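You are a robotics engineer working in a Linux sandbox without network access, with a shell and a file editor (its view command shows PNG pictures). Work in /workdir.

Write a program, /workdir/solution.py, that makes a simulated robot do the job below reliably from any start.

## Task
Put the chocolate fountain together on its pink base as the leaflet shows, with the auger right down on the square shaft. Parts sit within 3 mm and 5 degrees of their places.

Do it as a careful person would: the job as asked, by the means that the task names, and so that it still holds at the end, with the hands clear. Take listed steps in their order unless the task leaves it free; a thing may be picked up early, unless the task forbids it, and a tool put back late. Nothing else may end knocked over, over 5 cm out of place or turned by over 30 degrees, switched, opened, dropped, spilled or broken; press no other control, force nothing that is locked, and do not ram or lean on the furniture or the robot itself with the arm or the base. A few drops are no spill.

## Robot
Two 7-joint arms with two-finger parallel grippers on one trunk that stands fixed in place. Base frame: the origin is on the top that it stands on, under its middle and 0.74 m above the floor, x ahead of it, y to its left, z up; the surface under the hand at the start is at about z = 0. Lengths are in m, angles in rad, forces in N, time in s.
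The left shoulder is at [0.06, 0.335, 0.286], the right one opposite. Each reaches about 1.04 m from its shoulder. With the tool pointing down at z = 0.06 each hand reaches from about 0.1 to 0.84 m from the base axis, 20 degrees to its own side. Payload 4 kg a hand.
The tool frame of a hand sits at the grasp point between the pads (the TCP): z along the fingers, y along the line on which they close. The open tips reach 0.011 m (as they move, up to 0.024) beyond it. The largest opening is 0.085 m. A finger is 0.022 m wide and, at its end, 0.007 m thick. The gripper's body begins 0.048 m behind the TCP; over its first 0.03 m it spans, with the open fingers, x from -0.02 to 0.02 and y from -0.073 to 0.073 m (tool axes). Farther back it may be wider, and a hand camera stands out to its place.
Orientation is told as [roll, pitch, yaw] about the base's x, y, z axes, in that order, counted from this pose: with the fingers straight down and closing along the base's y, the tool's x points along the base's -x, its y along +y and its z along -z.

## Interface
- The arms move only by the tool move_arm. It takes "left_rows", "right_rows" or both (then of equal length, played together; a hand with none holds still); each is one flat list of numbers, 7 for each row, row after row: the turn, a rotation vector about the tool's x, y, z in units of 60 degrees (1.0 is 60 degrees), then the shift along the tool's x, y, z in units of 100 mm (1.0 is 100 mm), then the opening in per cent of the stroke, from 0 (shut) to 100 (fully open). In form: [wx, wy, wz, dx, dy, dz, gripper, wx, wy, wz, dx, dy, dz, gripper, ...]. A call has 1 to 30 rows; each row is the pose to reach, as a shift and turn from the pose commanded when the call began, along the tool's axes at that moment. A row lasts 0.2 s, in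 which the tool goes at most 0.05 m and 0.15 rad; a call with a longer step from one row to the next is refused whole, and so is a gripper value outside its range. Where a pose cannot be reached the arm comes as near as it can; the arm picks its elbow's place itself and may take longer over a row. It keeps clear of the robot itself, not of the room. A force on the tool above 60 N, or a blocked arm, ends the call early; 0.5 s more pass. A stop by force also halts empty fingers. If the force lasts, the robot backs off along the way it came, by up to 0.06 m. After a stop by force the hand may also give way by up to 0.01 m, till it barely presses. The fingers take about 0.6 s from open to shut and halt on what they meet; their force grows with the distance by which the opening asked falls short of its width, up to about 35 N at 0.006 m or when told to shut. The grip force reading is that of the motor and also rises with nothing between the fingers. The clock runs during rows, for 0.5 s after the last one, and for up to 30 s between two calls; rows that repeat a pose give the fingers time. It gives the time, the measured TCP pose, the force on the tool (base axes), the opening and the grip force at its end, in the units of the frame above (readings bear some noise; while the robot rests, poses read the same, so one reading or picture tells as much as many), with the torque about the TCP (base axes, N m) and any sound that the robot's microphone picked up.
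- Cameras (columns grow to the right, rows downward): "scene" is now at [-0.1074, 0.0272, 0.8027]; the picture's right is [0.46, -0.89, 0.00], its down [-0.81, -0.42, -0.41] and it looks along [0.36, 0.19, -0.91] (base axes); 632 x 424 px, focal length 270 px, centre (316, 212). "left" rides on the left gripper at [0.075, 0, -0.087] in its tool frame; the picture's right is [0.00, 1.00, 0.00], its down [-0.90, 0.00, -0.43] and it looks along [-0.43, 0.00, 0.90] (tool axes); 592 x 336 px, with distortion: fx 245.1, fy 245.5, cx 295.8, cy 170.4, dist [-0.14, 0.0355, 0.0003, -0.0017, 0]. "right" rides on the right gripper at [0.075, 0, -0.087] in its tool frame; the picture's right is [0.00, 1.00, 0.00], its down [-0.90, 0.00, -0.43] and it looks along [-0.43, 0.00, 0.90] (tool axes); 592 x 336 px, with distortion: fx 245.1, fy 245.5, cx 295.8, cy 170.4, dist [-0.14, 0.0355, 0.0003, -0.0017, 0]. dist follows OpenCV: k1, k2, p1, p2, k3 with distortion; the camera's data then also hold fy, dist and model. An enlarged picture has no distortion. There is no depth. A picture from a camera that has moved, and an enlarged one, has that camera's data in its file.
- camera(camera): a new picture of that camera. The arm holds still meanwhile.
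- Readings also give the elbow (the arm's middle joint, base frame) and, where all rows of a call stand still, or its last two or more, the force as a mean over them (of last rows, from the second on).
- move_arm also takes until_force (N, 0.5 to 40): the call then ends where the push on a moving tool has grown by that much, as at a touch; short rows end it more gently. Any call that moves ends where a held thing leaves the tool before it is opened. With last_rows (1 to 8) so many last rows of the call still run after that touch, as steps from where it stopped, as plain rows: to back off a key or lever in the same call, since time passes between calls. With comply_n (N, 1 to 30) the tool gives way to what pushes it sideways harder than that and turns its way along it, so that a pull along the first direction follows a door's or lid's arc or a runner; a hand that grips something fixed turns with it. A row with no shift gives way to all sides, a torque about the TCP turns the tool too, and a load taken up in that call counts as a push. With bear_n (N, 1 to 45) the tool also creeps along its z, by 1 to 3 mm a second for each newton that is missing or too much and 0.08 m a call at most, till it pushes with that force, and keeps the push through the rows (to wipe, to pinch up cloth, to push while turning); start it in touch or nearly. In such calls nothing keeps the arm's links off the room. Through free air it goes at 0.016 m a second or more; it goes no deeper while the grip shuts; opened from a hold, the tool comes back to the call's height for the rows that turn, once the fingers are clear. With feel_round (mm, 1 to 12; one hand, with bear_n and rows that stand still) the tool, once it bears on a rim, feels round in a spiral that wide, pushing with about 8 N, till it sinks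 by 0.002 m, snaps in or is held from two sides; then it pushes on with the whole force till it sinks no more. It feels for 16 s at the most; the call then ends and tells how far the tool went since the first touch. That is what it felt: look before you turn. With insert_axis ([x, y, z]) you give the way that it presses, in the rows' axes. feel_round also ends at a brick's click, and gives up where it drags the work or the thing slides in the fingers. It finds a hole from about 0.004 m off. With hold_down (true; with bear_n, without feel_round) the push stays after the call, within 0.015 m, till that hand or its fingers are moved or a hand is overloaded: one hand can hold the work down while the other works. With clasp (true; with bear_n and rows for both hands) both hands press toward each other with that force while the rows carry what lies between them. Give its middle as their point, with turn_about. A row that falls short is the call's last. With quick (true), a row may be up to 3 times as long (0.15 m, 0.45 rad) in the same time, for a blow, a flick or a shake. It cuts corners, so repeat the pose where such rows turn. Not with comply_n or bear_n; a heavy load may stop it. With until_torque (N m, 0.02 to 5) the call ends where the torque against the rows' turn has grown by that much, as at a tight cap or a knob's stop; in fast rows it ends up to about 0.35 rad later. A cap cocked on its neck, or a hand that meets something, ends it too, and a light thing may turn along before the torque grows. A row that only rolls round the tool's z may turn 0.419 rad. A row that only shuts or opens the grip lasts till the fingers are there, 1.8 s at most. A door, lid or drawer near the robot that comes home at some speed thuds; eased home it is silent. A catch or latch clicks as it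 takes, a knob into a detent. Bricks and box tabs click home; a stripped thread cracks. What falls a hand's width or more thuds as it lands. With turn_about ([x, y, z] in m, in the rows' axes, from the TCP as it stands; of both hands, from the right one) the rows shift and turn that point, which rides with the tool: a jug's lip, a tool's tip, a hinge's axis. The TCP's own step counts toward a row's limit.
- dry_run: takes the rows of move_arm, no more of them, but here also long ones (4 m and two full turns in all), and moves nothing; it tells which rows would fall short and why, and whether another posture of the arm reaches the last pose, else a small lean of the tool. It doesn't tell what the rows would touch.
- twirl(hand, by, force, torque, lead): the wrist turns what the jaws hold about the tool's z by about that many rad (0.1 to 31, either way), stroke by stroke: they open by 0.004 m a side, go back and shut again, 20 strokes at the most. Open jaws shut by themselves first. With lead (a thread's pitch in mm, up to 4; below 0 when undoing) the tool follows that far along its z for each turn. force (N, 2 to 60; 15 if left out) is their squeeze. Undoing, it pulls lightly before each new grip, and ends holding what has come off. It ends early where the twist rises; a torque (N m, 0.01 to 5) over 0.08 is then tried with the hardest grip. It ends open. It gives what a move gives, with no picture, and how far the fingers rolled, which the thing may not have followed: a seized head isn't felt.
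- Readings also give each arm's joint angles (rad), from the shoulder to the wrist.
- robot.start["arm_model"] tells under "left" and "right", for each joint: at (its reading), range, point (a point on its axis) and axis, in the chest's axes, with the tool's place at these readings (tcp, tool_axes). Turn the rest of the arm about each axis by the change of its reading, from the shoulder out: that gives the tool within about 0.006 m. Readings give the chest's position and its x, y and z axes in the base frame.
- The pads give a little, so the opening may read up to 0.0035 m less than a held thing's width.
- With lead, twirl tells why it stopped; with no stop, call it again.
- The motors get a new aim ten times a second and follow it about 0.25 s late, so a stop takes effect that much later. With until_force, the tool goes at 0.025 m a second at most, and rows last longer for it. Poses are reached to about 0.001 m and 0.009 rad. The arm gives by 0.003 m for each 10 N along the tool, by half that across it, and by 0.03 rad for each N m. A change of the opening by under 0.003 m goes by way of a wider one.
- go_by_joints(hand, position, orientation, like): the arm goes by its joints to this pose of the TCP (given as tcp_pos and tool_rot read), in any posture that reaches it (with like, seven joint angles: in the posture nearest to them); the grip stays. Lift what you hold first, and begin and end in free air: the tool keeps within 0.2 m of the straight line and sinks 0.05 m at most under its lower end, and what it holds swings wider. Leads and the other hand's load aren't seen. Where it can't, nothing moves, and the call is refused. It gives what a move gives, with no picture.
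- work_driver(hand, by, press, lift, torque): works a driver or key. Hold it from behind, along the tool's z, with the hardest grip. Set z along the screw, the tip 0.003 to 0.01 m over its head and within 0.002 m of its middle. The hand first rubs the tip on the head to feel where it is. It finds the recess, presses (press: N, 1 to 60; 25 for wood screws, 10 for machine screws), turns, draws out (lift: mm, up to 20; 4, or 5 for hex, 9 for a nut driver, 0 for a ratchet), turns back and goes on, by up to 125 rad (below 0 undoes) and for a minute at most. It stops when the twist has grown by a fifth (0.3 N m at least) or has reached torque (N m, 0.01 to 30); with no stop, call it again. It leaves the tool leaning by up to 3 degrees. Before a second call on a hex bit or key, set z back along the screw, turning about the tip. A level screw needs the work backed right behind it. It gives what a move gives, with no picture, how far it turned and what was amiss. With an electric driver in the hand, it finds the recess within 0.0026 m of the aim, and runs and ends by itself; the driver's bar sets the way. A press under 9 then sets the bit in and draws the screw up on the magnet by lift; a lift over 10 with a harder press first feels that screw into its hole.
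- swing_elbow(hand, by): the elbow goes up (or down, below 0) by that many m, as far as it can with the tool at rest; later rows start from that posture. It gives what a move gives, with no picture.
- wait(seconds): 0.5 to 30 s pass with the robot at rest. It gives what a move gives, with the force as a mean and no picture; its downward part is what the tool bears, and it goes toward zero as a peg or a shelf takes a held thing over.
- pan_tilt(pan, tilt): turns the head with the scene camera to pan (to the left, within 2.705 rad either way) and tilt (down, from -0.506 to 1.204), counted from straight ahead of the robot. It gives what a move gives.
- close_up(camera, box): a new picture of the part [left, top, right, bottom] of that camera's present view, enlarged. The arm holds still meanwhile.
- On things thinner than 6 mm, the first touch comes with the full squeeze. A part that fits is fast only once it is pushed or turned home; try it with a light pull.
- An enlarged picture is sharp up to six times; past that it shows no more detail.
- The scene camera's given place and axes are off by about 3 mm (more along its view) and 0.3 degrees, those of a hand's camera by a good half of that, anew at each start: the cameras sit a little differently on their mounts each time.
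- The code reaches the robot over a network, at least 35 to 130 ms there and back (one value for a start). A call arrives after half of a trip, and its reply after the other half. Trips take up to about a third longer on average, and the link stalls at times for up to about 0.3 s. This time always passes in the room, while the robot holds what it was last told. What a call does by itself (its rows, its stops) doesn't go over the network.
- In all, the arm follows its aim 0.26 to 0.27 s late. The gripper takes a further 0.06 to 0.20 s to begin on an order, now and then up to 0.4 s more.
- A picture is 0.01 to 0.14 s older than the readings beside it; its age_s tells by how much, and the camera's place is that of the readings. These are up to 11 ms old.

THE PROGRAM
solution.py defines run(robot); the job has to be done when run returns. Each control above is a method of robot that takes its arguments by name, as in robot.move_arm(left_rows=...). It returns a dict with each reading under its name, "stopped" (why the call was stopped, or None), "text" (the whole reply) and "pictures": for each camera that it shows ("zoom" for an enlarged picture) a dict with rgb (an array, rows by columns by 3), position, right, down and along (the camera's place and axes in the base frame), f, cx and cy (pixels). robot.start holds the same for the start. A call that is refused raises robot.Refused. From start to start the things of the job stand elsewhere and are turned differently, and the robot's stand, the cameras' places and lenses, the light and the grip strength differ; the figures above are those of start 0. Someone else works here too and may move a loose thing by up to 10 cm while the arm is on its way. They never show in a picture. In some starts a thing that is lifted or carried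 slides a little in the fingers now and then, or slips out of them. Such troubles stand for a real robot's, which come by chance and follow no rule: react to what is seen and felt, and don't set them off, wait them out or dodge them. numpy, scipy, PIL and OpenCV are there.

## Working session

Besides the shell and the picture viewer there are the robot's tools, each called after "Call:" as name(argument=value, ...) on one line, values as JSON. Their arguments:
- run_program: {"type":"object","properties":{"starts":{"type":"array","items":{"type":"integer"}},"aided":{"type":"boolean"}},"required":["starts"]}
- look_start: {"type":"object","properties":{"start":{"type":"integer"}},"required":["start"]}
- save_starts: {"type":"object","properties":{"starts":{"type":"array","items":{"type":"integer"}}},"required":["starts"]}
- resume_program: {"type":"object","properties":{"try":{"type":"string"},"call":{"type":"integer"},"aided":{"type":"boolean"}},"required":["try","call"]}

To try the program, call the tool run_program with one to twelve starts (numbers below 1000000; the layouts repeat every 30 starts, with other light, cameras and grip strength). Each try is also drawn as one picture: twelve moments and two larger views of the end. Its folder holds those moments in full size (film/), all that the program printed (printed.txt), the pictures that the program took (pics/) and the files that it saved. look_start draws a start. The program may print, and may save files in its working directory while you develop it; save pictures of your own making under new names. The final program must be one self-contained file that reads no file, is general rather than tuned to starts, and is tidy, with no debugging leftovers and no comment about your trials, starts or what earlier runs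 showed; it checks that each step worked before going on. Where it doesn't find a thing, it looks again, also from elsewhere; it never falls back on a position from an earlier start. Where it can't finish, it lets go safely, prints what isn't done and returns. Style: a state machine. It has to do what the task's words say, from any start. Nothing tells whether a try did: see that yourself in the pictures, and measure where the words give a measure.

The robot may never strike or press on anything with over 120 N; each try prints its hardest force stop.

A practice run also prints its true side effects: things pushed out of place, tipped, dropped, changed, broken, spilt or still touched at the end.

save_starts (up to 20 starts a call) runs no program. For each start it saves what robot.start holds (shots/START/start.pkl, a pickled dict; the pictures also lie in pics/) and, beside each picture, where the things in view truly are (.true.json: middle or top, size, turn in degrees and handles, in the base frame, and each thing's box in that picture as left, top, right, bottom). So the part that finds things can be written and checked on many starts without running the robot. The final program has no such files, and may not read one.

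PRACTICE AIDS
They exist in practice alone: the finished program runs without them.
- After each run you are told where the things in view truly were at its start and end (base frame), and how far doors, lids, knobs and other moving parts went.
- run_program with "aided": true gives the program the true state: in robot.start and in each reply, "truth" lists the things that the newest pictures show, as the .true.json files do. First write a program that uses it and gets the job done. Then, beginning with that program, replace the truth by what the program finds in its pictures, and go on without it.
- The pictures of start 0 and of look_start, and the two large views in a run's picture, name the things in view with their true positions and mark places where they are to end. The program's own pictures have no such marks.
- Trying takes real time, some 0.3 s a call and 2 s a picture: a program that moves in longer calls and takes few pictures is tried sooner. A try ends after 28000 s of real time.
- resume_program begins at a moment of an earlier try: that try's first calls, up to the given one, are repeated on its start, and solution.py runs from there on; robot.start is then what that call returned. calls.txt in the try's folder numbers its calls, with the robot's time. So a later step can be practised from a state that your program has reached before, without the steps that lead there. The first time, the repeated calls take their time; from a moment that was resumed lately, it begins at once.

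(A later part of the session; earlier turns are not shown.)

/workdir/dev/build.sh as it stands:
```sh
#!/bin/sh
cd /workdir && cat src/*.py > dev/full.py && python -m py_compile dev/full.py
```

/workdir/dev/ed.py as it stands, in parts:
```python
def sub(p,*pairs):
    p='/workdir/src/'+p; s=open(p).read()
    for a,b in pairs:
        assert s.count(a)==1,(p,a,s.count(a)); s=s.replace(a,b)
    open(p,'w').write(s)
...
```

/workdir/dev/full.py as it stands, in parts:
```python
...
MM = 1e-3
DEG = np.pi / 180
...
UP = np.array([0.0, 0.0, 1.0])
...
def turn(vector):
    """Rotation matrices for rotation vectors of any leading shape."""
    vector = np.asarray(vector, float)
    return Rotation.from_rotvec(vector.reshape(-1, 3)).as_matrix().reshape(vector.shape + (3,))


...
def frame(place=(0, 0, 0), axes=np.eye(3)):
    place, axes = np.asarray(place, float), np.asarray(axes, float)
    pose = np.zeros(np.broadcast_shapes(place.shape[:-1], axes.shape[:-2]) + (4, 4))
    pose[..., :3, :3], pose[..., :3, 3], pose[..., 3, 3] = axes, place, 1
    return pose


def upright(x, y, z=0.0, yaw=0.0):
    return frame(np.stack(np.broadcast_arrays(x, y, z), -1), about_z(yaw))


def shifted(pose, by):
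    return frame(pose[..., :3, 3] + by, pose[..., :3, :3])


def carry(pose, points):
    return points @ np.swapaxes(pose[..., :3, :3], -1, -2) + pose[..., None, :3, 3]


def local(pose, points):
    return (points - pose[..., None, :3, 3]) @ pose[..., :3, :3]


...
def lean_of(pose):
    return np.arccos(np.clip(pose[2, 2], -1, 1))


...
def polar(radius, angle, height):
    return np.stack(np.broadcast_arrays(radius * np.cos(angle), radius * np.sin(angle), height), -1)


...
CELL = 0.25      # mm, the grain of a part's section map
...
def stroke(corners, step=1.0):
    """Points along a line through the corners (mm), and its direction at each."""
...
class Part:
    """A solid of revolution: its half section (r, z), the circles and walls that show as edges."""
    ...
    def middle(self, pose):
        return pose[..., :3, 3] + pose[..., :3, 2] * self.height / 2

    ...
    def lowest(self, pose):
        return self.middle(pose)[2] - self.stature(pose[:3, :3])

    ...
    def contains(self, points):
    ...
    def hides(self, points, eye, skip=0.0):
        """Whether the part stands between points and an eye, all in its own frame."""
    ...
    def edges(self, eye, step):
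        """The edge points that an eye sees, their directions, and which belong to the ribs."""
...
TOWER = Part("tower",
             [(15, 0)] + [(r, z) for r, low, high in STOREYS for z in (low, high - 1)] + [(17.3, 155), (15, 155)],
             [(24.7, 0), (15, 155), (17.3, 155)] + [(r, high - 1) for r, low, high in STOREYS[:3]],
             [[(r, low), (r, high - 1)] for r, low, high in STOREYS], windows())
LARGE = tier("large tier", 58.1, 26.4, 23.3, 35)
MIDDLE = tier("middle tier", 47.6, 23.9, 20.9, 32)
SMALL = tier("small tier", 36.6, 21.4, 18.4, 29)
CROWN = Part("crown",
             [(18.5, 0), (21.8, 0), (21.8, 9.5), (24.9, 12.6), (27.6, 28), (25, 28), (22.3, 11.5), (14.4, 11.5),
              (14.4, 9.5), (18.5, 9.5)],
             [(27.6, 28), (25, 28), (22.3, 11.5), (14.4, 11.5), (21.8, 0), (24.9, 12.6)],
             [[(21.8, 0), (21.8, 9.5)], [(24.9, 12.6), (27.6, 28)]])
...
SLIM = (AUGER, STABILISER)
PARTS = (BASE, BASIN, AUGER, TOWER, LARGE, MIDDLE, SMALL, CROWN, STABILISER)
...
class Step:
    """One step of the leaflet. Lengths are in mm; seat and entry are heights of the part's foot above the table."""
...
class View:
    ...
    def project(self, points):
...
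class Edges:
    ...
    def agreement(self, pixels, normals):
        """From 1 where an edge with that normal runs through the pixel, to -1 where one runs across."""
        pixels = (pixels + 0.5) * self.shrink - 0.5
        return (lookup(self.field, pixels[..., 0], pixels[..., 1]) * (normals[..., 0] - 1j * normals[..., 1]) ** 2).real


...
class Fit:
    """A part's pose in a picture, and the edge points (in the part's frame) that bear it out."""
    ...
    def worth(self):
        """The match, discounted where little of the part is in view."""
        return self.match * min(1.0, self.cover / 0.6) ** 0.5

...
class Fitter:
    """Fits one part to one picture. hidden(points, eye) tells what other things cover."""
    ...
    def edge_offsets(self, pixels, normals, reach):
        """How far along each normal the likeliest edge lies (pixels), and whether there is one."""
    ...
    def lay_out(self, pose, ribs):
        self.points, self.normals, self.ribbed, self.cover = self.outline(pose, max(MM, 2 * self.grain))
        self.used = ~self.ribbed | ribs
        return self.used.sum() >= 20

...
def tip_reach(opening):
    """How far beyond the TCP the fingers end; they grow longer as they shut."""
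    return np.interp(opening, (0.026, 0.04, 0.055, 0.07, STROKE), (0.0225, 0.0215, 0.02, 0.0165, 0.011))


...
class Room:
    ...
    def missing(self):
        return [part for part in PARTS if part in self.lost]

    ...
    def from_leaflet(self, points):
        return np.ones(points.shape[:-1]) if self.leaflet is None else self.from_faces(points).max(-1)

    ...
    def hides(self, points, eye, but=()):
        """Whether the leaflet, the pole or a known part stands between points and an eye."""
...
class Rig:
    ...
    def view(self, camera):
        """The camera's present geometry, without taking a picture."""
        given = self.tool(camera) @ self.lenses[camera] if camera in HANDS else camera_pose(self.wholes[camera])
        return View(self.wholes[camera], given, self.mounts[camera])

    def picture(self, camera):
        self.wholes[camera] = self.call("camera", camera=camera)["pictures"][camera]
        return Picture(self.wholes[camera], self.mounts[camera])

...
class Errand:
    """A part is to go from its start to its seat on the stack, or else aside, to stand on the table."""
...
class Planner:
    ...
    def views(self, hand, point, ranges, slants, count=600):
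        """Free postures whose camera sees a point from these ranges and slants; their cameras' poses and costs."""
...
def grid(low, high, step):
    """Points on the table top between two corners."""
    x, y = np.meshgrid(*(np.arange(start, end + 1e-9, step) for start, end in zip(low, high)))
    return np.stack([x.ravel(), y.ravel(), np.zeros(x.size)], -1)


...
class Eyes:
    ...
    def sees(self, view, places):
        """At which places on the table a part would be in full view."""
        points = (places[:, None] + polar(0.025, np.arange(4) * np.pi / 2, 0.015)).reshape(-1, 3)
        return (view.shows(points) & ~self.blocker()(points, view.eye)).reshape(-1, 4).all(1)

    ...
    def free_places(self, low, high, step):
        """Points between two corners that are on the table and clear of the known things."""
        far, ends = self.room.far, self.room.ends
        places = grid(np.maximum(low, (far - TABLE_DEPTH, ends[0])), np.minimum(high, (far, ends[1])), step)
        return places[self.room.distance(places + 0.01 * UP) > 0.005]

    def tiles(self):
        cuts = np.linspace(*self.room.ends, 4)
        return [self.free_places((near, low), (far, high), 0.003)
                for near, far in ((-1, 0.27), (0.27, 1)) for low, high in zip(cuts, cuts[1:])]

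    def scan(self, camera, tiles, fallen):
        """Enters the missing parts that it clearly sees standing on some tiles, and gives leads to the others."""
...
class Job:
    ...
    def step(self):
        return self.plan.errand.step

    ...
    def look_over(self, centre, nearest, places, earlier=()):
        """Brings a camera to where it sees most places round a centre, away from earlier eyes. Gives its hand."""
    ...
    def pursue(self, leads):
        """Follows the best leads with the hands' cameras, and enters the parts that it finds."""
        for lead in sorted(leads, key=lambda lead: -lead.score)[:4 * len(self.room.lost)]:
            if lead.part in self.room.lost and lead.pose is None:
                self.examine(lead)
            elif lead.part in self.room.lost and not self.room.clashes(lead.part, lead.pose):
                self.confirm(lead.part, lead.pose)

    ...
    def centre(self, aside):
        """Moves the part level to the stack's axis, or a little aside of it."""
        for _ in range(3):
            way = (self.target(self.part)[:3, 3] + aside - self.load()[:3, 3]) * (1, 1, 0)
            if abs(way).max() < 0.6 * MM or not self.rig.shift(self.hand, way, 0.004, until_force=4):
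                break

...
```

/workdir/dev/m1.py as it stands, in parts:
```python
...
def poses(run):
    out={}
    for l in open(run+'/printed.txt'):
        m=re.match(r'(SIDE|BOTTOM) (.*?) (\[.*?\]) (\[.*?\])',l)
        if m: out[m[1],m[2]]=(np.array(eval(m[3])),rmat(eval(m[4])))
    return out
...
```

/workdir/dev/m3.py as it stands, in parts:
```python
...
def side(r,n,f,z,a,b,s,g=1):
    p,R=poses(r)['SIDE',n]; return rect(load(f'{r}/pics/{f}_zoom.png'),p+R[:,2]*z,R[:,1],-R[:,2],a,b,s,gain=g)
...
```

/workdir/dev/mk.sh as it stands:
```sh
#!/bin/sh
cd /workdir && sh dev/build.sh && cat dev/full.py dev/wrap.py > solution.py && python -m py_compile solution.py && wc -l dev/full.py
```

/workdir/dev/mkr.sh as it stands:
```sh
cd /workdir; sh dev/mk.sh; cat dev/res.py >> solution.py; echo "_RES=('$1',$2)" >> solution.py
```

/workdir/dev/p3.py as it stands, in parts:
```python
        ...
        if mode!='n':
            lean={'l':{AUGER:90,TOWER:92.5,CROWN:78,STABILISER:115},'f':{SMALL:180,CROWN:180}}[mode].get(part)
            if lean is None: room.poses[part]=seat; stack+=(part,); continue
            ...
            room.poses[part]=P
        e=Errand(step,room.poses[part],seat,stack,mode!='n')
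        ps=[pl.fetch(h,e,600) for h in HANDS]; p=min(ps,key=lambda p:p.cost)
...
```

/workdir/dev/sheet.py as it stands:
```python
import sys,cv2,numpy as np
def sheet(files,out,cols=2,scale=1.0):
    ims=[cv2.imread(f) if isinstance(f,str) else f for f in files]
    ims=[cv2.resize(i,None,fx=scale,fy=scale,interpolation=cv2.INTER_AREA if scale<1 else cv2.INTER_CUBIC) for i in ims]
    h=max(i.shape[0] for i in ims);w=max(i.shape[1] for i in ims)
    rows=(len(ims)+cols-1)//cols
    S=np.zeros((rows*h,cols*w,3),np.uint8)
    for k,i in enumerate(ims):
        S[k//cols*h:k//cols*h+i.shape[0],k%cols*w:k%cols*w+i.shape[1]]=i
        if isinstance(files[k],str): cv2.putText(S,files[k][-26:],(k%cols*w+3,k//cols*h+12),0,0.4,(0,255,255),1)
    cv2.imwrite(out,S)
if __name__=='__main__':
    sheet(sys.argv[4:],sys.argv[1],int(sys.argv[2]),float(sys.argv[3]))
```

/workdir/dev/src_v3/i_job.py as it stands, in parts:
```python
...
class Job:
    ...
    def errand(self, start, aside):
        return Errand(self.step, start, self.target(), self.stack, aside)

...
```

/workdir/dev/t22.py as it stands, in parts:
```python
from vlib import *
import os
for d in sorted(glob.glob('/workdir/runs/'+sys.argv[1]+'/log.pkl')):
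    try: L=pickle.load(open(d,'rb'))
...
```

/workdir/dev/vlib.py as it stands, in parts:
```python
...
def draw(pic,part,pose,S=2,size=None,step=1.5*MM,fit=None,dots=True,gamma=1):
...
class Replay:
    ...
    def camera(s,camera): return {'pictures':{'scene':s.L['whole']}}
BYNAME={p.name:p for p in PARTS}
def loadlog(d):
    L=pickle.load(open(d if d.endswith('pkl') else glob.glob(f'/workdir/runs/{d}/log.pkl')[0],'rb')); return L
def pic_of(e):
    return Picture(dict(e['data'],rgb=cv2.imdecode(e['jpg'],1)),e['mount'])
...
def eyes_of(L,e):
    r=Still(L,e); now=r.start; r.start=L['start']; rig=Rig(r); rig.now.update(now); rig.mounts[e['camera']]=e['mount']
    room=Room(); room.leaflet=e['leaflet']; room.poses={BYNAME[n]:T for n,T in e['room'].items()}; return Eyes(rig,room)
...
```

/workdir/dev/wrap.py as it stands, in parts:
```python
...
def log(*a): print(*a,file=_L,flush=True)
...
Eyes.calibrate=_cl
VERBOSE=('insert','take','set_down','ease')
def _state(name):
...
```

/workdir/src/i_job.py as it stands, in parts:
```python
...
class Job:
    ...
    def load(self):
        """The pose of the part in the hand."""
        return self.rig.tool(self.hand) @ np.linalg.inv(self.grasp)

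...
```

```bash
cd /workdir/dev; cat > f1.py <<'E'
from vlib import *
def flesh(part):
    rows,cols=np.nonzero(part.body); r=(cols+.5)*CELL; k=np.random.default_rng(0).choice(len(r),400,p=r/r.sum())
    return polar(r[k],np.arange(400)*2.4,(rows[k]+.5)*CELL)*MM
FL={p:flesh(p) for p in PARTS}
out=[]
for d in sorted(glob.glob('/workdir/runs/03[0-5]_*/log.pkl')+glob.glob('/workdir/runs/02[78]_*/log.pkl')):
    L=loadlog(d); P=L['pics']; i=0
    while i<len(P):
        e=P[i]; grp=[e]; i+=1
        if e['tag'] not in('rummage','refit') or e['truth'] is None: continue
        if e['tag']=='rummage':
            while i<len(P) and P[i]['tag']=='rummage' and np.allclose(P[i]['pose'],e['pose']): grp.append(P[i]); i+=1
        if e['match']<.22: continue
        part=BYNAME[e['part']]; pose=e['pose']; t=e['truth']
        err=np.linalg.norm(part.middle(pose)-t['centre'])*1000; dl=abs(lean_of(pose)/DEG-t['tilt'])
        ms=[]
        for g in grp:
            E=eyes_of(L,g); E.room.poses.pop(part,None)
            f=Fitter(pic_of(g),part,pose,lambda p,eye:E.room.hides(p,eye))
            if not f.lay_out(pose,part in SLIM): continue
            px=f.picture.project(carry(pose,f.points)); off,found=f.edge_offsets(px,f.normals,max(.3*MM/f.grain,1.))
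            good=found&(abs(off)<max(.35*MM/f.grain,.8)); sure=good*np.clip(f.edges.agreement(px,f.normals)*3,0,1)
            _,inv,cnt=np.unique(np.rint(px*f.grain/(2*MM)),axis=0,return_inverse=True,return_counts=True); w=1/cnt[inv.ravel()]
            n=f.normals[:,0]+1j*f.normals[:,1]
            bal=(np.sum(w*sure)-abs(np.sum(w*sure*n*n)))/(np.sum(w)-abs(np.sum(w*n*n))+1e-9)
            ms.append((sure.mean(),np.average(sure,weights=w),bal,f.cover))
        if not ms: continue
        ms=np.array(ms); m=np.average(ms[:,:3],0,ms[:,3]); c=ms[:,3].sum()/len(grp); k=min(1,c/.6)**.5
        fl=carry(pose,FL[part]); lf=(E.room.from_leaflet(fl)<0).mean(); ins=np.zeros(400,bool)
        for kn,pl in E.room.poses.items(): ins|=kn.contains(local(pl,fl))
        out.append((d.split('/')[3],i-1,e['tag'],part.name,err,dl,t['tilt'],*(m*k),lf,ins.mean(),(fl[:,2]<0).mean(),e['state']))
pickle.dump(out,open('f1.pkl','wb'))
E
time python f1.py; cat > f2.py <<'E'
import pickle,numpy as np
O=pickle.load(open('f1.pkl','rb'))
for tag in('rummage','refit'):
  for name,sel in(('TRUE',lambda o:o[4]<9 and o[5]<15),('FALSE',lambda o:o[4]>20 or o[5]>40)):
    R=[o for o in O if o[2]==tag and sel(o)]; print(tag,name,len(R))
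    R.sort(key=lambda o:o[8] if name=='TRUE' else -o[7])
    for o in R[:14]: print('   ',o[0],o[1],o[3][:6],'err %.0f dl %.0f tilt %d | m %.2f w %.2f bal %.2f | leaf %.2f in %.2f under %.2f'%o[4:13],o[13])
    if name=='TRUE': print('   max pierce',sorted([(round(o[10]+o[11],2),o[3][:4]) for o in R])[-8:])
E
python f2.py
```

```text
Traceback (most recent call last):
  File "/workdir/dev/f1.py", line 19, in <module>
    E=eyes_of(L,g); E.room.poses.pop(part,None)
  File "/workdir/dev/vlib.py", line 53, in eyes_of
    r=Still(L,e); now=r.start; r.start=L['start']; rig=Rig(r); rig.now.update(now); rig.mounts[e['camera']]=e['mount']
                                                       ~~~^^^
  File "/workdir/dev/full.py", line 824, in __init__
    self.lenses = {hand: np.linalg.inv(self.tool(hand)) @ camera_pose(self.wholes[hand]) for hand in HANDS}
                                                                      ~~~~~~~~~~~^^^^^^
KeyError: 'left'

real	0m44.618s
user	0m40.950s
sys	0m2.146s
Traceback (most recent call last):
  File "/workdir/dev/f2.py", line 2, in <module>
    O=pickle.load(open('f1.pkl','rb'))
                  ~~~~^^^^^^^^^^^^^^^
FileNotFoundError: [Errno 2] No such file or directory: 'f1.pkl'
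```

```bash
cd /workdir/dev; python - <<'E'
s=open('f1.py').read()
s=s.replace("L=loadlog(d); P=L['pics']; i=0","L=loadlog(d); P=L['pics']; i=0\n    if 'left' not in L['start']['pictures']: continue")
open('f1.py','w').write(s)
E
time python f1.py; python f2.py
```

```text
rummage TRUE 102
    028_start36 41 auger err 6 dl 6 tilt 75 | m 0.37 w 0.38 bal 0.38 | leaf 0.00 in 0.00 under 0.00 find
    034_start95 55 tower err 6 dl 1 tilt 0 | m 0.41 w 0.39 bal 0.36 | leaf 0.00 in 0.00 under 0.00 find
    034_start95 58 tower err 6 dl 1 tilt 0 | m 0.42 w 0.40 bal 0.35 | leaf 0.00 in 0.00 under 0.00 find
    034_start95 61 tower err 6 dl 1 tilt 0 | m 0.41 w 0.40 bal 0.36 | leaf 0.00 in 0.00 under 0.00 find
    032_start91 66 auger err 2 dl 1 tilt 90 | m 0.42 w 0.40 bal 0.35 | leaf 0.00 in 0.00 under 0.00 find
    035_start122 48 auger err 1 dl 0 tilt 111 | m 0.40 w 0.40 bal 0.36 | leaf 0.00 in 0.00 under 0.00 find
    032_start91 63 auger err 1 dl 0 tilt 90 | m 0.41 w 0.41 bal 0.35 | leaf 0.00 in 0.00 under 0.00 find
    030_start65 114 auger err 1 dl 0 tilt 90 | m 0.41 w 0.42 bal 0.40 | leaf 0.00 in 0.00 under 0.00 find
    030_start65 111 auger err 1 dl 0 tilt 90 | m 0.41 w 0.42 bal 0.38 | leaf 0.00 in 0.00 under 0.00 find
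    030_start65 117 auger err 1 dl 0 tilt 90 | m 0.41 w 0.42 bal 0.38 | leaf 0.00 in 0.00 under 0.00 find
    032_start91 371 auger err 3 dl 0 tilt 0 | m 0.42 w 0.42 bal 0.38 | leaf 0.00 in 0.10 under 0.00 find
    030_start68 92 auger err 1 dl 0 tilt 90 | m 0.43 w 0.42 bal 0.39 | leaf 0.00 in 0.00 under 0.00 search
    030_start68 95 auger err 1 dl 0 tilt 90 | m 0.43 w 0.42 bal 0.39 | leaf 0.00 in 0.00 under 0.00 search
    032_start91 60 auger err 2 dl 0 tilt 90 | m 0.43 w 0.43 bal 0.48 | leaf 0.00 in 0.00 under 0.00 find
   max pierce [(np.float64(0.08), 'auge'), (np.float64(0.08), 'auge'), (np.float64(0.1), 'auge'), (np.float64(0.1), 'auge'), (np.float64(0.12), 'auge'), (np.float64(0.12), 'auge'), (np.float64(0.14), 'auge'), (np.float64(0.24), 'auge')]
rummage FALSE 110
    028_start16 92 crown err 145 dl 20 tilt 77 | m 0.69 w 0.69 bal 0.69 | leaf 0.87 in 0.00 under 0.83 find
    035_start120 220 crown err 749 dl 103 tilt 0 | m 0.67 w 0.55 bal 0.02 | leaf 0.62 in 0.00 under 0.12 find
    035_start120 214 crown err 750 dl 107 tilt 0 | m 0.67 w 0.41 bal 0.12 | leaf 0.42 in 0.00 under 0.05 find
    035_start120 196 crown err 750 dl 107 tilt 0 | m 0.50 w 0.38 bal 0.14 | leaf 0.47 in 0.00 under 0.09 find
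    035_start120 229 crown err 751 dl 99 tilt 0 | m 0.46 w 0.43 bal 0.02 | leaf 0.66 in 0.00 under 0.19 find
    035_start120 238 crown err 754 dl 96 tilt 0 | m 0.46 w 0.40 bal 0.00 | leaf 0.67 in 0.00 under 0.00 find
    035_start120 241 crown err 754 dl 96 tilt 0 | m 0.46 w 0.40 bal 0.00 | leaf 0.65 in 0.00 under 0.00 find
    035_start120 232 crown err 747 dl 99 tilt 0 | m 0.45 w 0.39 bal 0.04 | leaf 0.62 in 0.00 under 0.17 find
    035_start120 244 crown err 722 dl 67 tilt 0 | m 0.44 w 0.33 bal 0.12 | leaf 0.38 in 0.00 under 0.01 find
    035_start120 267 crown err 747 dl 96 tilt 0 | m 0.44 w 0.41 bal 0.03 | leaf 0.68 in 0.00 under 0.21 find
    030_start71 86 auger err 380 dl 70 tilt 90 | m 0.44 w 0.34 bal 0.35 | leaf 0.00 in 0.00 under 0.00 find
    035_start120 208 crown err 773 dl 107 tilt 0 | m 0.43 w 0.30 bal 0.01 | leaf 0.51 in 0.00 under 0.02 find
    035_start120 205 crown err 793 dl 103 tilt 0 | m 0.42 w 0.34 bal 0.01 | leaf 0.58 in 0.00 under 0.04 find
    035_start120 202 crown err 796 dl 107 tilt 0 | m 0.41 w 0.30 bal 0.27 | leaf 0.49 in 0.00 under 0.00 find
refit TRUE 67
    035_start131 224 auger err 6 dl 3 tilt 0 | m 0.37 w 0.31 bal 0.23 | leaf 0.00 in 0.13 under 0.00 find
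    035_start131 135 auger err 4 dl 1 tilt 13 | m 0.36 w 0.36 bal 0.19 | leaf 0.00 in 0.03 under 0.00 find
    030_start71 92 auger err 1 dl 0 tilt 90 | m 0.43 w 0.45 bal 0.43 | leaf 0.00 in 0.00 under 0.00 approach
    030_start65 48 auger err 4 dl 1 tilt 90 | m 0.44 w 0.45 bal 0.42 | leaf 0.00 in 0.00 under 0.00 approach
    035_start122 56 auger err 3 dl 1 tilt 111 | m 0.45 w 0.45 bal 0.42 | leaf 0.00 in 0.00 under 0.00 approach
    035_start122 57 auger err 3 dl 1 tilt 111 | m 0.46 w 0.45 bal 0.43 | leaf 0.00 in 0.00 under 0.00 approach
    030_start71 103 auger err 1 dl 0 tilt 90 | m 0.45 w 0.47 bal 0.45 | leaf 0.00 in 0.00 under 0.00 approach
    031_start76 57 tower err 3 dl 2 tilt 90 | m 0.50 w 0.48 bal 0.47 | leaf 0.00 in 0.00 under 0.00 approach
    030_start65 120 auger err 3 dl 1 tilt 90 | m 0.50 w 0.49 bal 0.47 | leaf 0.00 in 0.00 under 0.00 approach
    030_start64 62 auger err 1 dl 0 tilt 90 | m 0.48 w 0.49 bal 0.50 | leaf 0.00 in 0.00 under 0.00 find
    030_start71 91 auger err 1 dl 0 tilt 90 | m 0.48 w 0.49 bal 0.43 | leaf 0.00 in 0.00 under 0.00 approach
    030_start65 60 auger err 2 dl 1 tilt 90 | m 0.50 w 0.49 bal 0.43 | leaf 0.00 in 0.00 under 0.00 approach
    030_start65 59 auger err 2 dl 0 tilt 90 | m 0.48 w 0.49 bal 0.47 | leaf 0.00 in 0.00 under 0.00 approach
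    030_start65 119 auger err 2 dl 0 tilt 90 | m 0.50 w 0.49 bal 0.42 | leaf 0.00 in 0.00 under 0.00 approach
   max pierce [(np.float64(0.0), 'towe'), (np.float64(0.0), 'towe'), (np.float64(0.0), 'towe'), (np.float64(0.01), 'midd'), (np.float64(0.01), 'midd'), (np.float64(0.02), 'auge'), (np.float64(0.03), 'auge'), (np.float64(0.13), 'auge')]
refit FALSE 10
    035_start120 209 crown err 789 dl 93 tilt 0 | m 0.97 w 0.90 bal 0.00 | leaf 0.68 in 0.00 under 0.03 find
    035_start120 233 crown err 750 dl 96 tilt 0 | m 0.97 w 0.86 bal 0.00 | leaf 0.67 in 0.00 under 0.20 find
    035_start120 245 crown err 756 dl 104 tilt 0 | m 0.93 w 0.77 bal 0.00 | leaf 0.58 in 0.00 under 0.01 find
    035_start120 258 crown err 751 dl 98 tilt 0 | m 0.85 w 0.61 bal 0.03 | leaf 0.47 in 0.00 under 0.06 find
    035_start120 271 crown err 748 dl 105 tilt 0 | m 0.85 w 0.73 bal 0.00 | leaf 0.63 in 0.00 under 0.21 find
    035_start120 178 crown err 735 dl 92 tilt 0 | m 0.62 w 0.39 bal 0.33 | leaf 0.37 in 0.00 under 0.08 find
    035_start120 166 crown err 564 dl 160 tilt 0 | m 0.60 w 0.56 bal 0.49 | leaf 0.00 in 0.47 under 0.00 find
    035_start120 190 crown err 737 dl 86 tilt 0 | m 0.55 w 0.34 bal 0.24 | leaf 0.23 in 0.00 under 0.00 find
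    035_start120 283 crown err 727 dl 75 tilt 0 | m 0.47 w 0.27 bal 0.00 | leaf 0.17 in 0.00 under 0.00 find
    035_start109 79 tower err 713 dl 97 tilt 0 | m 0.37 w 0.42 bal 0.24 | leaf 0.80 in 0.00 under 0.05 find
real	1m11.550s
user	1m8.783s
sys	0m2.293s
```

```bash
cd /workdir/dev; cp -r ../src src_v7; cat ed.py; python - <<'E'
from ed import sub, cut
# --- evenness of a fit
sub('c_vision','''    match: float = 0.0
    cover: float = 0.0
''','''    match: float = 0.0       # the share of its edges that the picture shows
    weakest: float = 0.0     # that share in the direction in which it is least
    cover: float = 0.0       # the share of its edges that is in view
''')
sub('c_vision','''        """The match, discounted where little of the part is in view."""
        return self.match * min(1.0, self.cover / 0.6) ** 0.5''','''        """The match, discounted where it rests on one straight edge or little of the part is in view."""
        return min(self.match, 1.5 * self.weakest) * min(1.0, self.cover / 0.6) ** 0.5''')
sub('c_vision','''        return Fit(self.picture, pose, sure[self.used].mean(), self.cover,
''','''        sure, doubled = sure[self.used], (self.normals[self.used] @ (1, 1j)) ** 2
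        weakest = (sure.sum() - abs(sure @ doubled)) / (len(sure) - abs(doubled.sum()) + 1)
        return Fit(self.picture, pose, sure.mean(), weakest, self.cover,
''')
sub('c_vision','''    match = np.average([fit.match for fit in fits], weights=covers)
    return replace(fits[0], match=match, cover=sum(covers) / len(fitters))''','''    match, weakest = np.average([(fit.match, fit.weakest) for fit in fits], 0, covers)
    return replace(fits[0], match=match, weakest=weakest, cover=sum(covers) / len(fitters))''')
# --- a part cannot be inside another thing
sub('b_parts','''                               for r, z in np.vstack([hull, stroke(np.vstack([hull, hull[:1]]), 40)[0]])]) * MM
''','''                               for r, z in np.vstack([hull, stroke(np.vstack([hull, hull[:1]]), 40)[0]])]) * MM
        rows, columns = np.argwhere(self.body)[::29].T + 0.5
        self.flesh = polar(columns, np.arange(len(rows)) * 2.4, rows) * CELL * MM
''')
sub('d_arm','''    def from_faces(self, points):''','''    def pierces(self, part, pose):
        """Whether much of a part in this pose would be within the table, the leaflet's stand or another part."""
        flesh = carry(pose, part.flesh)
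        within = [known.contains(local(place, flesh)) for known, place in self.poses.items() if known is not part]
        return np.any(within + [self.from_leaflet(flesh) < 0, flesh[:, 2] < -0.003], 0).mean() > 0.3

    def from_faces(self, points):''')
sub('h_eyes','''        return fit if fit.worth() > 0.3 else None
''','''        return fit if fit.worth() > 0.3 and not self.room.pierces(part, fit.pose) else None
''')
sub('h_eyes','''        return max(fits, key=lambda fit: fit.worth() * (part.lowest(fit.pose) > -0.012))''','''        fits = [fit for fit in fits if part.lowest(fit.pose) > -0.012 and not self.room.pierces(part, fit.pose)]
        return max(fits, key=Fit.worth, default=Fit(views[0][0], poses[0]))''')
sub('h_eyes','''                if fit and fit.match > 0.6:
''','''                if fit and fit.match > 0.6 and not fallen:
''')
sub('h_eyes','''        """Enters the missing parts that it clearly sees standing on some tiles, and gives leads to the others."""''','''        """Gives leads to missing parts on some tiles. If none can have fallen, it enters those that it sees clearly."""''')
# --- look round the last place first
sub('i_job','''    def examine(self, lead):''','''    def sweep(self, centre, places):
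        """Scans the table round a centre with a hand's camera. Tells which of some places it has seen."""
        hand = self.look_over(centre, 0.36, places)
        if not hand:
            return np.ones(len(places), bool)
        seen = self.eyes.sees(self.rig.view(hand), places)
        tile = self.eyes.free_places(centre[:2] - 0.2, centre[:2] + 0.2, 0.003)
        self.pursue([lead for lead in self.eyes.scan(hand, [tile], self.upset) if lead.score > 0.42])
        return seen

    def examine(self, lead):''')
sub('i_job','''            if hand := self.look_over(centre, 0.36, unseen[near]):
                near &= self.eyes.sees(self.rig.view(hand), unseen)
                tile = self.eyes.free_places(centre[:2] - 0.2, centre[:2] + 0.2, 0.003)
                self.pursue([lead for lead in self.eyes.scan(hand, [tile], self.upset) if lead.score > 0.42])
''','''            near[near] = self.sweep(centre, unseen[near])
''')
sub('i_job','''        """Looks for the missing parts with the head camera."""''','''        """Looks for the missing parts with the head camera, and with a hand's round where they last were."""''')
sub('i_job','''        for part in self.room.lost:
            self.room.poses.pop(part, None)
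        leads = self.eyes.scan("scene", self.eyes.tiles(), self.upset)
''','''        former = {part: self.room.poses.pop(part) for part in self.room.missing() if part in self.room.poses}
        leads = self.eyes.scan("scene", self.eyes.tiles(), self.upset)
        self.pursue([lead for lead in leads if lead.pose is not None])
        for part, pose in former.items():
            if part in self.room.lost and pose[2, 3] < 0.03:
                self.sweep(pose[:3, 3], self.eyes.free_places(pose[:2, 3] - 0.1, pose[:2, 3] + 0.1, 0.02))
        leads = [lead for lead in leads if lead.pose is None]
''')
# --- pinch the wall of an upturned tier
sub('b_parts','''    section = [(rim, 0), *dome, (collar, shoulder), (collar, top),
               (bore, top), (bore, shoulder - 1.5), (rim - 12, 10), (rim - 2, 0)]
    return Part(name, section, [(rim, 0), (collar, top), (bore, top), (bore, shoulder - 1.5)],''','''    lining = np.subtract(dome, 2 * polar(1, angle, 0)[:, :2])[::-1]
    section = [(rim, 0), *dome, (collar, shoulder), (collar, top),
               (bore, top), (bore, shoulder - 1.5), *lining, (rim - 2, 0)]
    return Part(name, section, [(rim, 0), (rim - 2, 0), (collar, top), (bore, top), (bore, shoulder - 1.5)],''')
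sub('b_parts','''    waists: tuple        # heights and widths at which it can be pinched when it has fallen over
''','''    waists: tuple        # where it can be pinched when it has fallen over: values for fingertip, width and wall
    wall: float = 0      # if the fingers pinch only its wall, how far from its axis their tips are
''')
sub('b_parts','''(0, 0, 90), 0, ((75, 26), (114, 26), (40, 26))),
         Step(TOWER, 59.7, 235.4, 11, 1.5, 36, 131, (0, 0, 90), 0, ((79, 45.4), (112, 40.6), (42, 49.4), (142, 36))),
         Step(LARGE, 100, 235.4, 18, 0.6, 52.5, 24.5, (56, 62, 70), 55, ((31, 52.5),)),
         Step(MIDDLE, 138, 235.4, 18, 0.6, 47.5, 21.5, (46, 55, 70), 55, ((28, 47.5),)),''','''(0, 0, 90), 0, ((75, 26), (114, 26), (40, 26))),
         Step(TOWER, 59.7, 235.4, 11, 1.5, 36, 131, (0, 0, 90), 0, ((79, 45.4), (112, 40.6), (42, 49.4), (142, 36))),
         Step(LARGE, 100, 235.4, 18, 0.6, 52.5, 24.5, (56, 62, 70), 66, ((31, 52.5), (19, 5.7, 46))),
         Step(MIDDLE, 138, 235.4, 18, 0.6, 47.5, 21.5, (46, 55, 70), 66, ((28, 47.5), (17, 5.7, 37.2))),''')
sub('b_parts','''    @property
    def spread(self):''','''    def pinched(self, fingertip, width, wall=0):
        return replace(self, fingertip=fingertip, width=width, wall=wall)

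    @property
    def spread(self):''')
sub('i_job','''            ways = [replace(step, fingertip=height, width=width) for height, width in step.waists]''','''            ways = [step.pinched(*waist) for waist in step.waists]''')
sub('d_arm','''def backed(tool, by):''','''def nips(step, yaw):
    """Tool poses that pinch the wall of a bowl from its open side."""
    tip = np.array([0, step.wall, step.fingertip]) * MM
    axes = turn((np.arctan2(step.part.radius - tip[1], tip[2]), 0, 0))
    return upright(0, 0, 0, yaw) @ backed(frame(tip, axes), tip_reach(step.width * MM))


def backed(tool, by):''')
sub('f_plan','''        if lean_of(errand.start) > 40 * DEG:
            up, count''','''        if step.wall:
            grasp, costs = nips(step, yaws) @ upright(0, 0, 0, np.pi * (draw(size=count) < 0.5)), np.full(count, 1.4)
        elif lean_of(errand.start) > 40 * DEG:
            up, count''')
sub('i_job','''        self.grasp = np.linalg.inv(shifted(seen, (0, -carry(seen, UP * self.step.fingertip * MM)[0, 1], 0)))
''','''        between = self.grasp[:3, 3] if self.step.wall else UP * self.step.fingertip * MM
        self.grasp = np.linalg.inv(shifted(seen, (0, -carry(seen, between)[0, 1], 0)))
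''')
E
sh build.sh; wc -l full.py; awk 'length>120' full.py; python -c "
from full import *
print([len(p.flesh) for p in PARTS])"
```

```text
def sub(p,*pairs):
    p='/workdir/src/'+p; s=open(p).read()
    for a,b in pairs:
        assert s.count(a)==1,(p,a,s.count(a)); s=s.replace(a,b)
    open(p,'w').write(s)
def cut(p,a,b,new=''):
    p='/workdir/src/'+p; s=open(p).read(); i=s.index(a); j=s.index(b,i) if b else len(s); open(p,'w').write(s[:i]+new+s[j:])
2139 full.pyTraceback (most recent call last):
  File "<stdin>", line 3, in <module>
  File "/workdir/dev/ed.py", line 2, in sub
    p='/workdir/src/'+p; s=open(p).read()
                           ~~~~^^^
FileNotFoundError: [Errno 2] No such file or directory: '/workdir/src/c_vision'
Traceback (most recent call last):
  File "<string>", line 3, in <module>
    print([len(p.flesh) for p in PARTS])
               ^^^^^^^
AttributeError: 'Part' object has no attribute 'flesh'
```

```bash
cd /workdir/dev; cat >> ed.py <<'E'
def rep(p,a,b): sub(p+'.py',(a,b))
E
python - <<'E'
from ed import rep as sub
sub('c_vision','''    match: float = 0.0
    cover: float = 0.0
''','''    match: float = 0.0       # the share of its edges that the picture shows
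    weakest: float = 0.0     # that share in the direction in which it is least
    cover: float = 0.0       # the share of its edges that is in view
''')
sub('c_vision','''        """The match, discounted where little of the part is in view."""
        return self.match * min(1.0, self.cover / 0.6) ** 0.5''','''        """The match, discounted where it rests on one straight edge or little of the part is in view."""
        return min(self.match, 1.5 * self.weakest) * min(1.0, self.cover / 0.6) ** 0.5''')
sub('c_vision','''        return Fit(self.picture, pose, sure[self.used].mean(), self.cover,
''','''        sure, doubled = sure[self.used], (self.normals[self.used] @ (1, 1j)) ** 2
        weakest = (sure.sum() - abs(sure @ doubled)) / (len(sure) - abs(doubled.sum()) + 1)
        return Fit(self.picture, pose, sure.mean(), weakest, self.cover,
''')
sub('c_vision','''    match = np.average([fit.match for fit in fits], weights=covers)
    return replace(fits[0], match=match, cover=sum(covers) / len(fitters))''','''    match, weakest = np.average([(fit.match, fit.weakest) for fit in fits], 0, covers)
    return replace(fits[0], match=match, weakest=weakest, cover=sum(covers) / len(fitters))''')
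sub('b_parts','''                               for r, z in np.vstack([hull, stroke(np.vstack([hull, hull[:1]]), 40)[0]])]) * MM
''','''                               for r, z in np.vstack([hull, stroke(np.vstack([hull, hull[:1]]), 40)[0]])]) * MM
        rows, columns = np.argwhere(self.body)[::self.body.sum() // 200].T + 0.5
        self.flesh = polar(columns, np.arange(len(rows)) * 2.4, rows) * CELL * MM
''')
sub('d_arm','''    def from_faces(self, points):''','''    def pierces(self, part, pose):
        """Whether much of a part in this pose would be within the table, the leaflet's stand or another part."""
        flesh = carry(pose, part.flesh)
        within = [known.contains(local(place, flesh)) for known, place in self.poses.items() if known is not part]
        return np.any(within + [self.from_leaflet(flesh) < 0, flesh[:, 2] < -0.003], 0).mean() > 0.3

    def from_faces(self, points):''')
sub('h_eyes','''        return fit if fit.worth() > 0.3 else None
''','''        return fit if fit.worth() > 0.3 and not self.room.pierces(part, fit.pose) else None
''')
sub('h_eyes','''        return max(fits, key=lambda fit: fit.worth() * (part.lowest(fit.pose) > -0.012))''','''        fits = [fit for fit in fits if part.lowest(fit.pose) > -0.012 and not self.room.pierces(part, fit.pose)]
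        return max(fits, key=Fit.worth, default=Fit(views[0][0], poses[0]))''')
sub('h_eyes','''                if fit and fit.match > 0.6:
''','''                if fit and fit.match > 0.6 and not fallen:
''')
sub('h_eyes','''        """Enters the missing parts that it clearly sees standing on some tiles, and gives leads to the others."""''','''        """Gives leads to missing parts on some tiles. If none can have fallen, it enters those it sees clearly."""''')
sub('i_job','''    def examine(self, lead):''','''    def sweep(self, centre, places):
        """Scans the table round a centre with a hand's camera. Tells which of some places need no other look."""
        hand = self.look_over(centre, 0.36, places)
        if not hand:
            return np.ones(len(places), bool)
        seen = self.eyes.sees(self.rig.view(hand), places)
        tile = self.eyes.free_places(centre[:2] - 0.2, centre[:2] + 0.2, 0.003)
        self.pursue([lead for lead in self.eyes.scan(hand, [tile], self.upset) if lead.score > 0.42])
        return seen

    def examine(self, lead):''')
sub('i_job','''            if hand := self.look_over(centre, 0.36, unseen[near]):
                near &= self.eyes.sees(self.rig.view(hand), unseen)
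                tile = self.eyes.free_places(centre[:2] - 0.2, centre[:2] + 0.2, 0.003)
                self.pursue([lead for lead in self.eyes.scan(hand, [tile], self.upset) if lead.score > 0.42])
''','''            near[near] = self.sweep(centre, unseen[near])
''')
sub('i_job','''        """Looks for the missing parts with the head camera."""''','''        """Looks for the missing parts with the head camera, and with a hand's camera round where they last were."""''')
sub('i_job','''        for part in self.room.lost:
            self.room.poses.pop(part, None)
        leads = self.eyes.scan("scene", self.eyes.tiles(), self.upset)
''','''        former = {part: self.room.poses.pop(part) for part in self.room.missing() if part in self.room.poses}
        leads = self.eyes.scan("scene", self.eyes.tiles(), self.upset)
        self.pursue([lead for lead in leads if lead.pose is not None])
        for part, pose in former.items():
            if part in self.room.lost and part.lowest(pose) < 0.01:
                self.sweep(pose[:3, 3], pose[:3, 3] * (1, 1, 0) + grid((-0.08, -0.08), (0.08, 0.08), 0.02))
        leads = [lead for lead in leads if lead.pose is None]
''')
sub('b_parts','''    section = [(rim, 0), *dome, (collar, shoulder), (collar, top),
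               (bore, top), (bore, shoulder - 1.5), (rim - 12, 10), (rim - 2, 0)]
    return Part(name, section, [(rim, 0), (collar, top), (bore, top), (bore, shoulder - 1.5)],''','''    lining = np.subtract(dome, polar(2, angle, 0)[:, :2])[::-1]
    section = [(rim, 0), *dome, (collar, shoulder), (collar, top),
               (bore, top), (bore, shoulder - 1.5), *lining, (rim - 2, 0)]
    return Part(name, section, [(rim, 0), (rim - 2, 0), (collar, top), (bore, top), (bore, shoulder - 1.5)],''')
sub('b_parts','''    waists: tuple        # heights and widths at which it can be pinched when it has fallen over
''','''    waists: tuple        # where it can be pinched when it has fallen over: values for fingertip, width and wall
    wall: float = 0      # if the fingers pinch only its wall, how far from its axis their tips are
''')
sub('b_parts','''(56, 62, 70), 55, ((31, 52.5),)),
         Step(MIDDLE, 138, 235.4, 18, 0.6, 47.5, 21.5, (46, 55, 70), 55, ((28, 47.5),)),''','''(56, 62, 70), 66, ((31, 52.5), (19, 5.7, 46))),
         Step(MIDDLE, 138, 235.4, 18, 0.6, 47.5, 21.5, (46, 55, 70), 66, ((28, 47.5), (17, 5.7, 37.2))),''')
sub('b_parts','''    @property
    def spread(self):''','''    def pinched(self, fingertip, width, wall=0):
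        return replace(self, fingertip=fingertip, width=width, wall=wall)

    @property
    def spread(self):''')
sub('i_job','''            ways = [replace(step, fingertip=height, width=width) for height, width in step.waists]''','''            ways = [step.pinched(*waist) for waist in step.waists]''')
sub('d_arm','''def backed(tool, by):''','''def nips(step, yaw):
    """Tool poses that pinch the wall of a bowl from its open side."""
    tip = np.array([0, step.wall, step.fingertip]) * MM
    axes = turn((np.arctan2(step.part.radius - tip[1], tip[2]), 0, 0))
    return upright(0, 0, 0, yaw) @ backed(frame(tip, axes), tip_reach(step.width * MM))


def backed(tool, by):''')
sub('f_plan','''        if lean_of(errand.start) > 40 * DEG:
            up, count''','''        if step.wall:
            grasp, costs = nips(step, yaws) @ upright(0, 0, 0, np.pi * (draw(size=count) < 0.5)), np.full(count, 1.4)
        elif lean_of(errand.start) > 40 * DEG:
            up, count''')
sub('i_job','''        self.grasp = np.linalg.inv(shifted(seen, (0, -carry(seen, UP * self.step.fingertip * MM)[0, 1], 0)))
''','''        between = self.grasp[:3, 3] if self.step.wall else UP * self.step.fingertip * MM
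        self.grasp = np.linalg.inv(shifted(seen, (0, -carry(seen, between)[0, 1], 0)))
''')
E
sh build.sh; wc -l full.py; awk 'length>120' full.py; python -c "
from full import *
print([len(p.flesh) for p in PARTS])"
python - <<'E'
s=open('p3.py').read()
s=s.replace("'f':{SMALL:180,CROWN:180}}","'f':{SMALL:180,CROWN:180},'t':{LARGE:180,MIDDLE:180}}")
s=s.replace("        e=Errand(step,","        if mode=='t': step=replace(step.pinched(*step.waists[1]),slack=int(os.environ.get('SL',24)))\n        e=Errand(step,")
open('p3.py','w').write('import os\n'+s)
E
python p3.py t 0 1 2 3 4 5 6 7 8 9; SL=9 python p3.py t 0 1 2 3 4 5 6 7 8 9
```

```text
2177 full.py
[201, 201, 201, 202, 202, 213, 228, 222, 204]
 0  4.3/t148/v32/l63/r0.3  3.9/t149/v31/l58/r0.2 24s
 1  7.1/t148/v32/l65/r0.4  4.8/t149/v31/l58/r0.3 22s
 2  4.7/t148/v32/l59/r0.4  5.6/t149/v31/l66/r0.3 - 23s
 3 -  6.6/t148/v32/l56/r0.4  6.1/t149/v31/l64/r0.5 23s
 4  8.0/t148/v32/l65/r0.4  7.4/t149/v31/l56/r0.3 23s
 5  4.5/t148/v32/l60/r0.4  4.7/t149/v31/l58/r0.4 23s
 6  5.4/t148/v32/l64/r0.4  4.4/t149/v31/l86/r0.4 - 23s
 7  5.4/t148/v32/l60/r0.4  5.5/t149/v31/l63/r0.4 23s
 8 -  4.9/t148/v32/l64/r0.5  4.0/t149/v31/l62/r0.4 26s
 9  5.3/t148/v32/l61/r0.5  5.9/t149/v31/l63/r0.3 23s
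 0  4.3/t148/v32/l63/r0.3  4.0/t149/v31/l62/r0.2 24s
 1  7.1/t148/v32/l65/r0.4  4.8/t149/v31/l58/r0.3 22s
 2  4.3/t148/v32/l64/r0.3  4.0/t149/v31/l66/r0.5 - 23s
 3 -  6.6/t148/v32/l56/r0.4  6.0/t149/v31/l64/r0.5 22s
 4  8.0/t148/v32/l65/r0.4  7.4/t149/v31/l56/r0.3 23s
 5  4.9/t148/v32/l61/r0.4  3.6/t149/v31/l56/r0.4 23s
 6  5.4/t148/v32/l64/r0.4  5.8/t149/v31/l66/r0.3 - 21s
 7  5.4/t148/v32/l60/r0.4  6.3/t149/v31/l65/r0.4 22s
 8 -  4.9/t148/v32/l64/r0.5  4.0/t149/v31/l62/r0.4 24s
 9  5.3/t148/v32/l61/r0.5  5.9/t149/v31/l63/r0.3 22s
```

```bash
cd /workdir; cat dev/res.py; for s in 109 136 122; do echo == $s; grep -n "INJECT middle" -A 14 runs/035_start$s/log.txt | cut -c1-200; done
```

```text
# ================= resume from a snapshot
class _U(pickle.Unpickler):
    def persistent_load(s,o):
        if isinstance(o,str): return {p.name:p for p in PARTS}[o]
        c=globals()[o[1]]; x=c.__new__(c); x.__dict__.update(o[2]); return x
def _run(robot):
    L=pickle.load(open(f'/workdir/runs/{_RES[0]}/log.pkl','rb')); name,b=L['snaps'][_RES[1]]; d=_U(io.BytesIO(b)).load()
    class R:
        start=L['start']
    job=Job(R); job.rig.robot=robot; job.rig.now.update({k:v for k,v in robot.start.items()})
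    job.__dict__.update(d['job']); job.room.__dict__.update(d['room']); job.rig.grips=d['grips']; job.rig.mounts=d['mounts']; _S['job']=job
    job.rig.picture('scene')
    state=getattr(job,name); visits=Counter()
    while state:
        visits[state, job.done] += 1
        try:
            if visits[state, job.done] > PATIENCE: raise GiveUp(f"no progress at '{state.__name__}'")
            state = state()
        except Dropped: state = job.recover
        except (GiveUp, robot.Refused) as reason: state = job.abandon(reason)
== 109
219:   INJECT middle tier 30 38 [256.37 -91.26 265.4 ] y30 l0.1
220-#299 t823 cpu256 recover middle tier right
221-#301 t827 cpu256 review middle tier right
222-   [102] standing scene basin m0.87 c0.62 dz5.4 [300.9    8.9   56.56] y-116 l0.0 T[300, 10, 74] z56 y-114 l0
223-#306 t835 cpu258 find middle tier right
224-   [103] standing scene middle tier NONE m0.35 c1.00 dz0.0 [ 162.25 -226.62   -2.99] y-52 l0.0 T[167, -230, 16] z0 y98 l180
225-   scan scene left: ['middle tier'] ['middle tier 0.90 [ 167.41 -232.46   16.  ]']
226-   [104, 105, 106] rummage middle tier lead 0.90 [ 167.41 -232.46   16.  ] m0.55 c0.99 mid [ 167.66 -230.39   15.89] l179 T[167, -230, 16] z0 y98 l180
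227-#321 t862 cpu284 prepare middle tier right
228-#322 t862 cpu285 find middle tier right
229-   [107] standing scene small tier m0.66 c1.00 dz1.7 [ 227.11 -297.08    0.04] y33 l0.0 T[226, -295, 15] z0 y-44 l0
230-   [108] standing scene middle tier NONE m0.30 c1.00 dz0.0 [ 166.14 -230.33   -1.42] y146 l0.0 T[167, -230, 16] z0 y98 l180
231-   scan scene left: ['middle tier'] ['middle tier 0.97 [ 167.22 -231.54   16.  ]', 'middle tier 0.39 [ 163.4  -217.23   16.  ]']
232-   [109, 110, 111] rummage middle tier lead 0.97 [ 167.22 -231.54   16.  ] m0.62 c1.00 mid [ 167.51 -230.15   15.45] l179 T[167, -230, 16] z0 y98 l180
233-#343 t920 cpu312 prepare middle tier right
== 136
176:   INJECT middle tier 47 51 [470.16 140.23 265.4 ] y151 l0.1
177-#204 t506 cpu126 recover middle tier left
178-#206 t510 cpu126 review middle tier left
179-   [56] standing scene basin m0.90 c0.63 dz1.9 [450.87 100.08  56.49] y54 l0.0 T[452, 100, 74] z56 y171 l0
180-#211 t518 cpu129 find middle tier left
181-   [57] standing scene middle tier NONE m0.30 c1.00 dz0.0 [527.77 264.34   1.41] y62 l0.0 T[508, 256, 16] z0 y96 l180
182-   [58] standing scene middle tier m0.38 c0.95 dz-1.5 [492.56 249.19  -0.05] y-172 l0.0 T[508, 256, 16] z0 y96 l180
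183-   [59] standing scene middle tier m0.39 c0.95 dz-0.1 [492.46 249.15  -0.  ] y-50 l0.0 T[508, 256, 16] z0 y96 l180
184-   scan scene left: ['middle tier'] ['middle tier 1.38 [492.56 249.19  15.95]', 'middle tier 1.39 [492.46 249.15  16.  ]', 'middle tier 0.35 [ 51.99 316.46  16.  ]', 'middle tier 1.07 [506.68 255.
185-   [60] standing left middle tier NONE m0.24 c1.00 dz0.0 [507.87 264.15  -1.24] y-50 l0.0 T[508, 256, 16] z0 y96 l180
186-   [61] standing left middle tier NONE m0.20 c1.00 dz0.0 [506.71 263.67  -1.23] y-172 l0.0 T[508, 256, 16] z0 y96 l180
187-   [62, 63, 64] rummage middle tier lead 1.07 [505.26 255.4   16.  ] m0.50 c0.99 mid [506.31 255.34  16.28] l178 T[508, 256, 16] z0 y96 l180
188-#231 t550 cpu154 prepare middle tier left
189-#232 t550 cpu154 find middle tier left
190-   [65] standing scene middle tier NONE m0.29 c1.00 dz0.0 [526.74 264.38   2.78] y143 l0.0 T[508, 256, 16] z0 y96 l180
== 122
290:   INJECT middle tier 36 47 [176.21 163.19 265.4 ] y44 l0.2
291-#381 t942 cpu307 recover middle tier right
292-#383 t945 cpu307 review middle tier right
293-   [104] standing scene basin m0.93 c0.62 dz-1.2 [243.35 270.53  56.44] y55 l0.0 T[244, 269, 74] z56 y-125 l0
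294-#390 t957 cpu310 find middle tier right
295-   [105] standing scene middle tier m0.66 c0.50 dz-2.8 [85.21 46.5  -0.06] y57 l0.0 T[89, 46, 16] z0 y-167 l180
296-   scan scene left: [] []
297-#397 t957 cpu312 prepare middle tier right
298-   plan middle tier  at22 slack30 right cost 8.93 tilt 48
299-#398 t957 cpu332 gauge middle tier right
300-   [106] standing right tower m0.67 c0.66 dz0.4 [242.34 269.75  59.67] y63 l0.0 T[243, 269, 138] z60 y-104 l0
301-#401 t987 cpu334 approach middle tier right
302-   [107] standing right middle tier NONE m0.21 c1.00 dz0.0 [92.28 45.59 -2.83] y57 l0.0 T[89, 46, 16] z0 y-167 l180
303-#406 t1000 cpu334 find middle tier right
304-   [108] standing scene middle tier m0.63 c0.50 dz-2.8 [85.15 46.46 -0.06] y-161 l0.0 T[89, 46, 16] z0 y-167 l180
```

```bash
cd /workdir; sed -i "s/VERBOSE=('insert','take','set_down','ease')/VERBOSE=('insert','take','set_down','ease','remove')/" dev/wrap.py; sh dev/mkr.sh 035_start109 306; head -3 runs/035_start109/calls.txt | cut -c1-150; sed -n 304,309p runs/035_start109/calls.txt | cut -c1-120
```

```text
2177 dev/full.py
1 1.2 s move_arm
2 2.5 s move_arm
3 7.2 s go_by_joints
304 835.2 s go_by_joints
305 835.4 s close_up
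306 837.3 s close_up
307 837.7 s close_up
308 838.1 s close_up
309 838.3 s close_up
```

Call:
resume_program(try="035_start109", call=306, aided=true)

```text
start 109: the program ran to its end; ended at 2550 s after 561 calls; force stops 0; side effects: none; picture: runs/036_start109/film.png
truly, at the start (base frame, m): fountain base middle [0.3, 0.01, 0.042], turned -96.0 degrees; fountain basin middle [0.3, 0.193, 0.018], turned -95.0 degrees; fountain auger middle [0.263, 0.467, 0.083], turned -88.0 degrees; large fountain tier middle [0.215, -0.147, 0.018], turned -93.0 degrees; middle fountain tier middle [0.38, -0.212, 0.016], turned 99.0 degrees; small fountain tier middle [0.22, -0.279, 0.015], turned -48.0 degrees; fountain crown middle [0.159, 0.247, 0.014], turned -2.0 degrees; auger stabiliser middle [0.416, -0.323, 0.017], turned 113.0 degrees; leaflet middle [0.559, 0.075, 0.133], turned -89.0 degrees
truly, at the end (base frame, m): fountain base middle [0.3, 0.01, 0.042], turned -96.0 degrees; fountain basin middle [0.3, 0.009, 0.074], turned -114.0 degrees; fountain auger middle [0.3, 0.009, 0.152], turned -7.0 degrees; fountain tower middle [0.299, 0.009, 0.138], turned -111.0 degrees; large fountain tier middle [0.299, 0.01, 0.118], turned -93.0 degrees; middle fountain tier middle [0.532, -0.482, 0.016], turned -5.0 degrees; small fountain tier middle [0.221, -0.281, 0.015], turned -47.0 degrees; fountain crown middle [0.159, 0.247, 0.014], turned -2.0 degrees; auger stabiliser middle [0.412, -0.32, 0.017], turned 114.0 degrees
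Stopped: no progress at 'find'. Not put on: middle tier, small tier, crown, stabiliser.
done 4 real 3 inj 0
```

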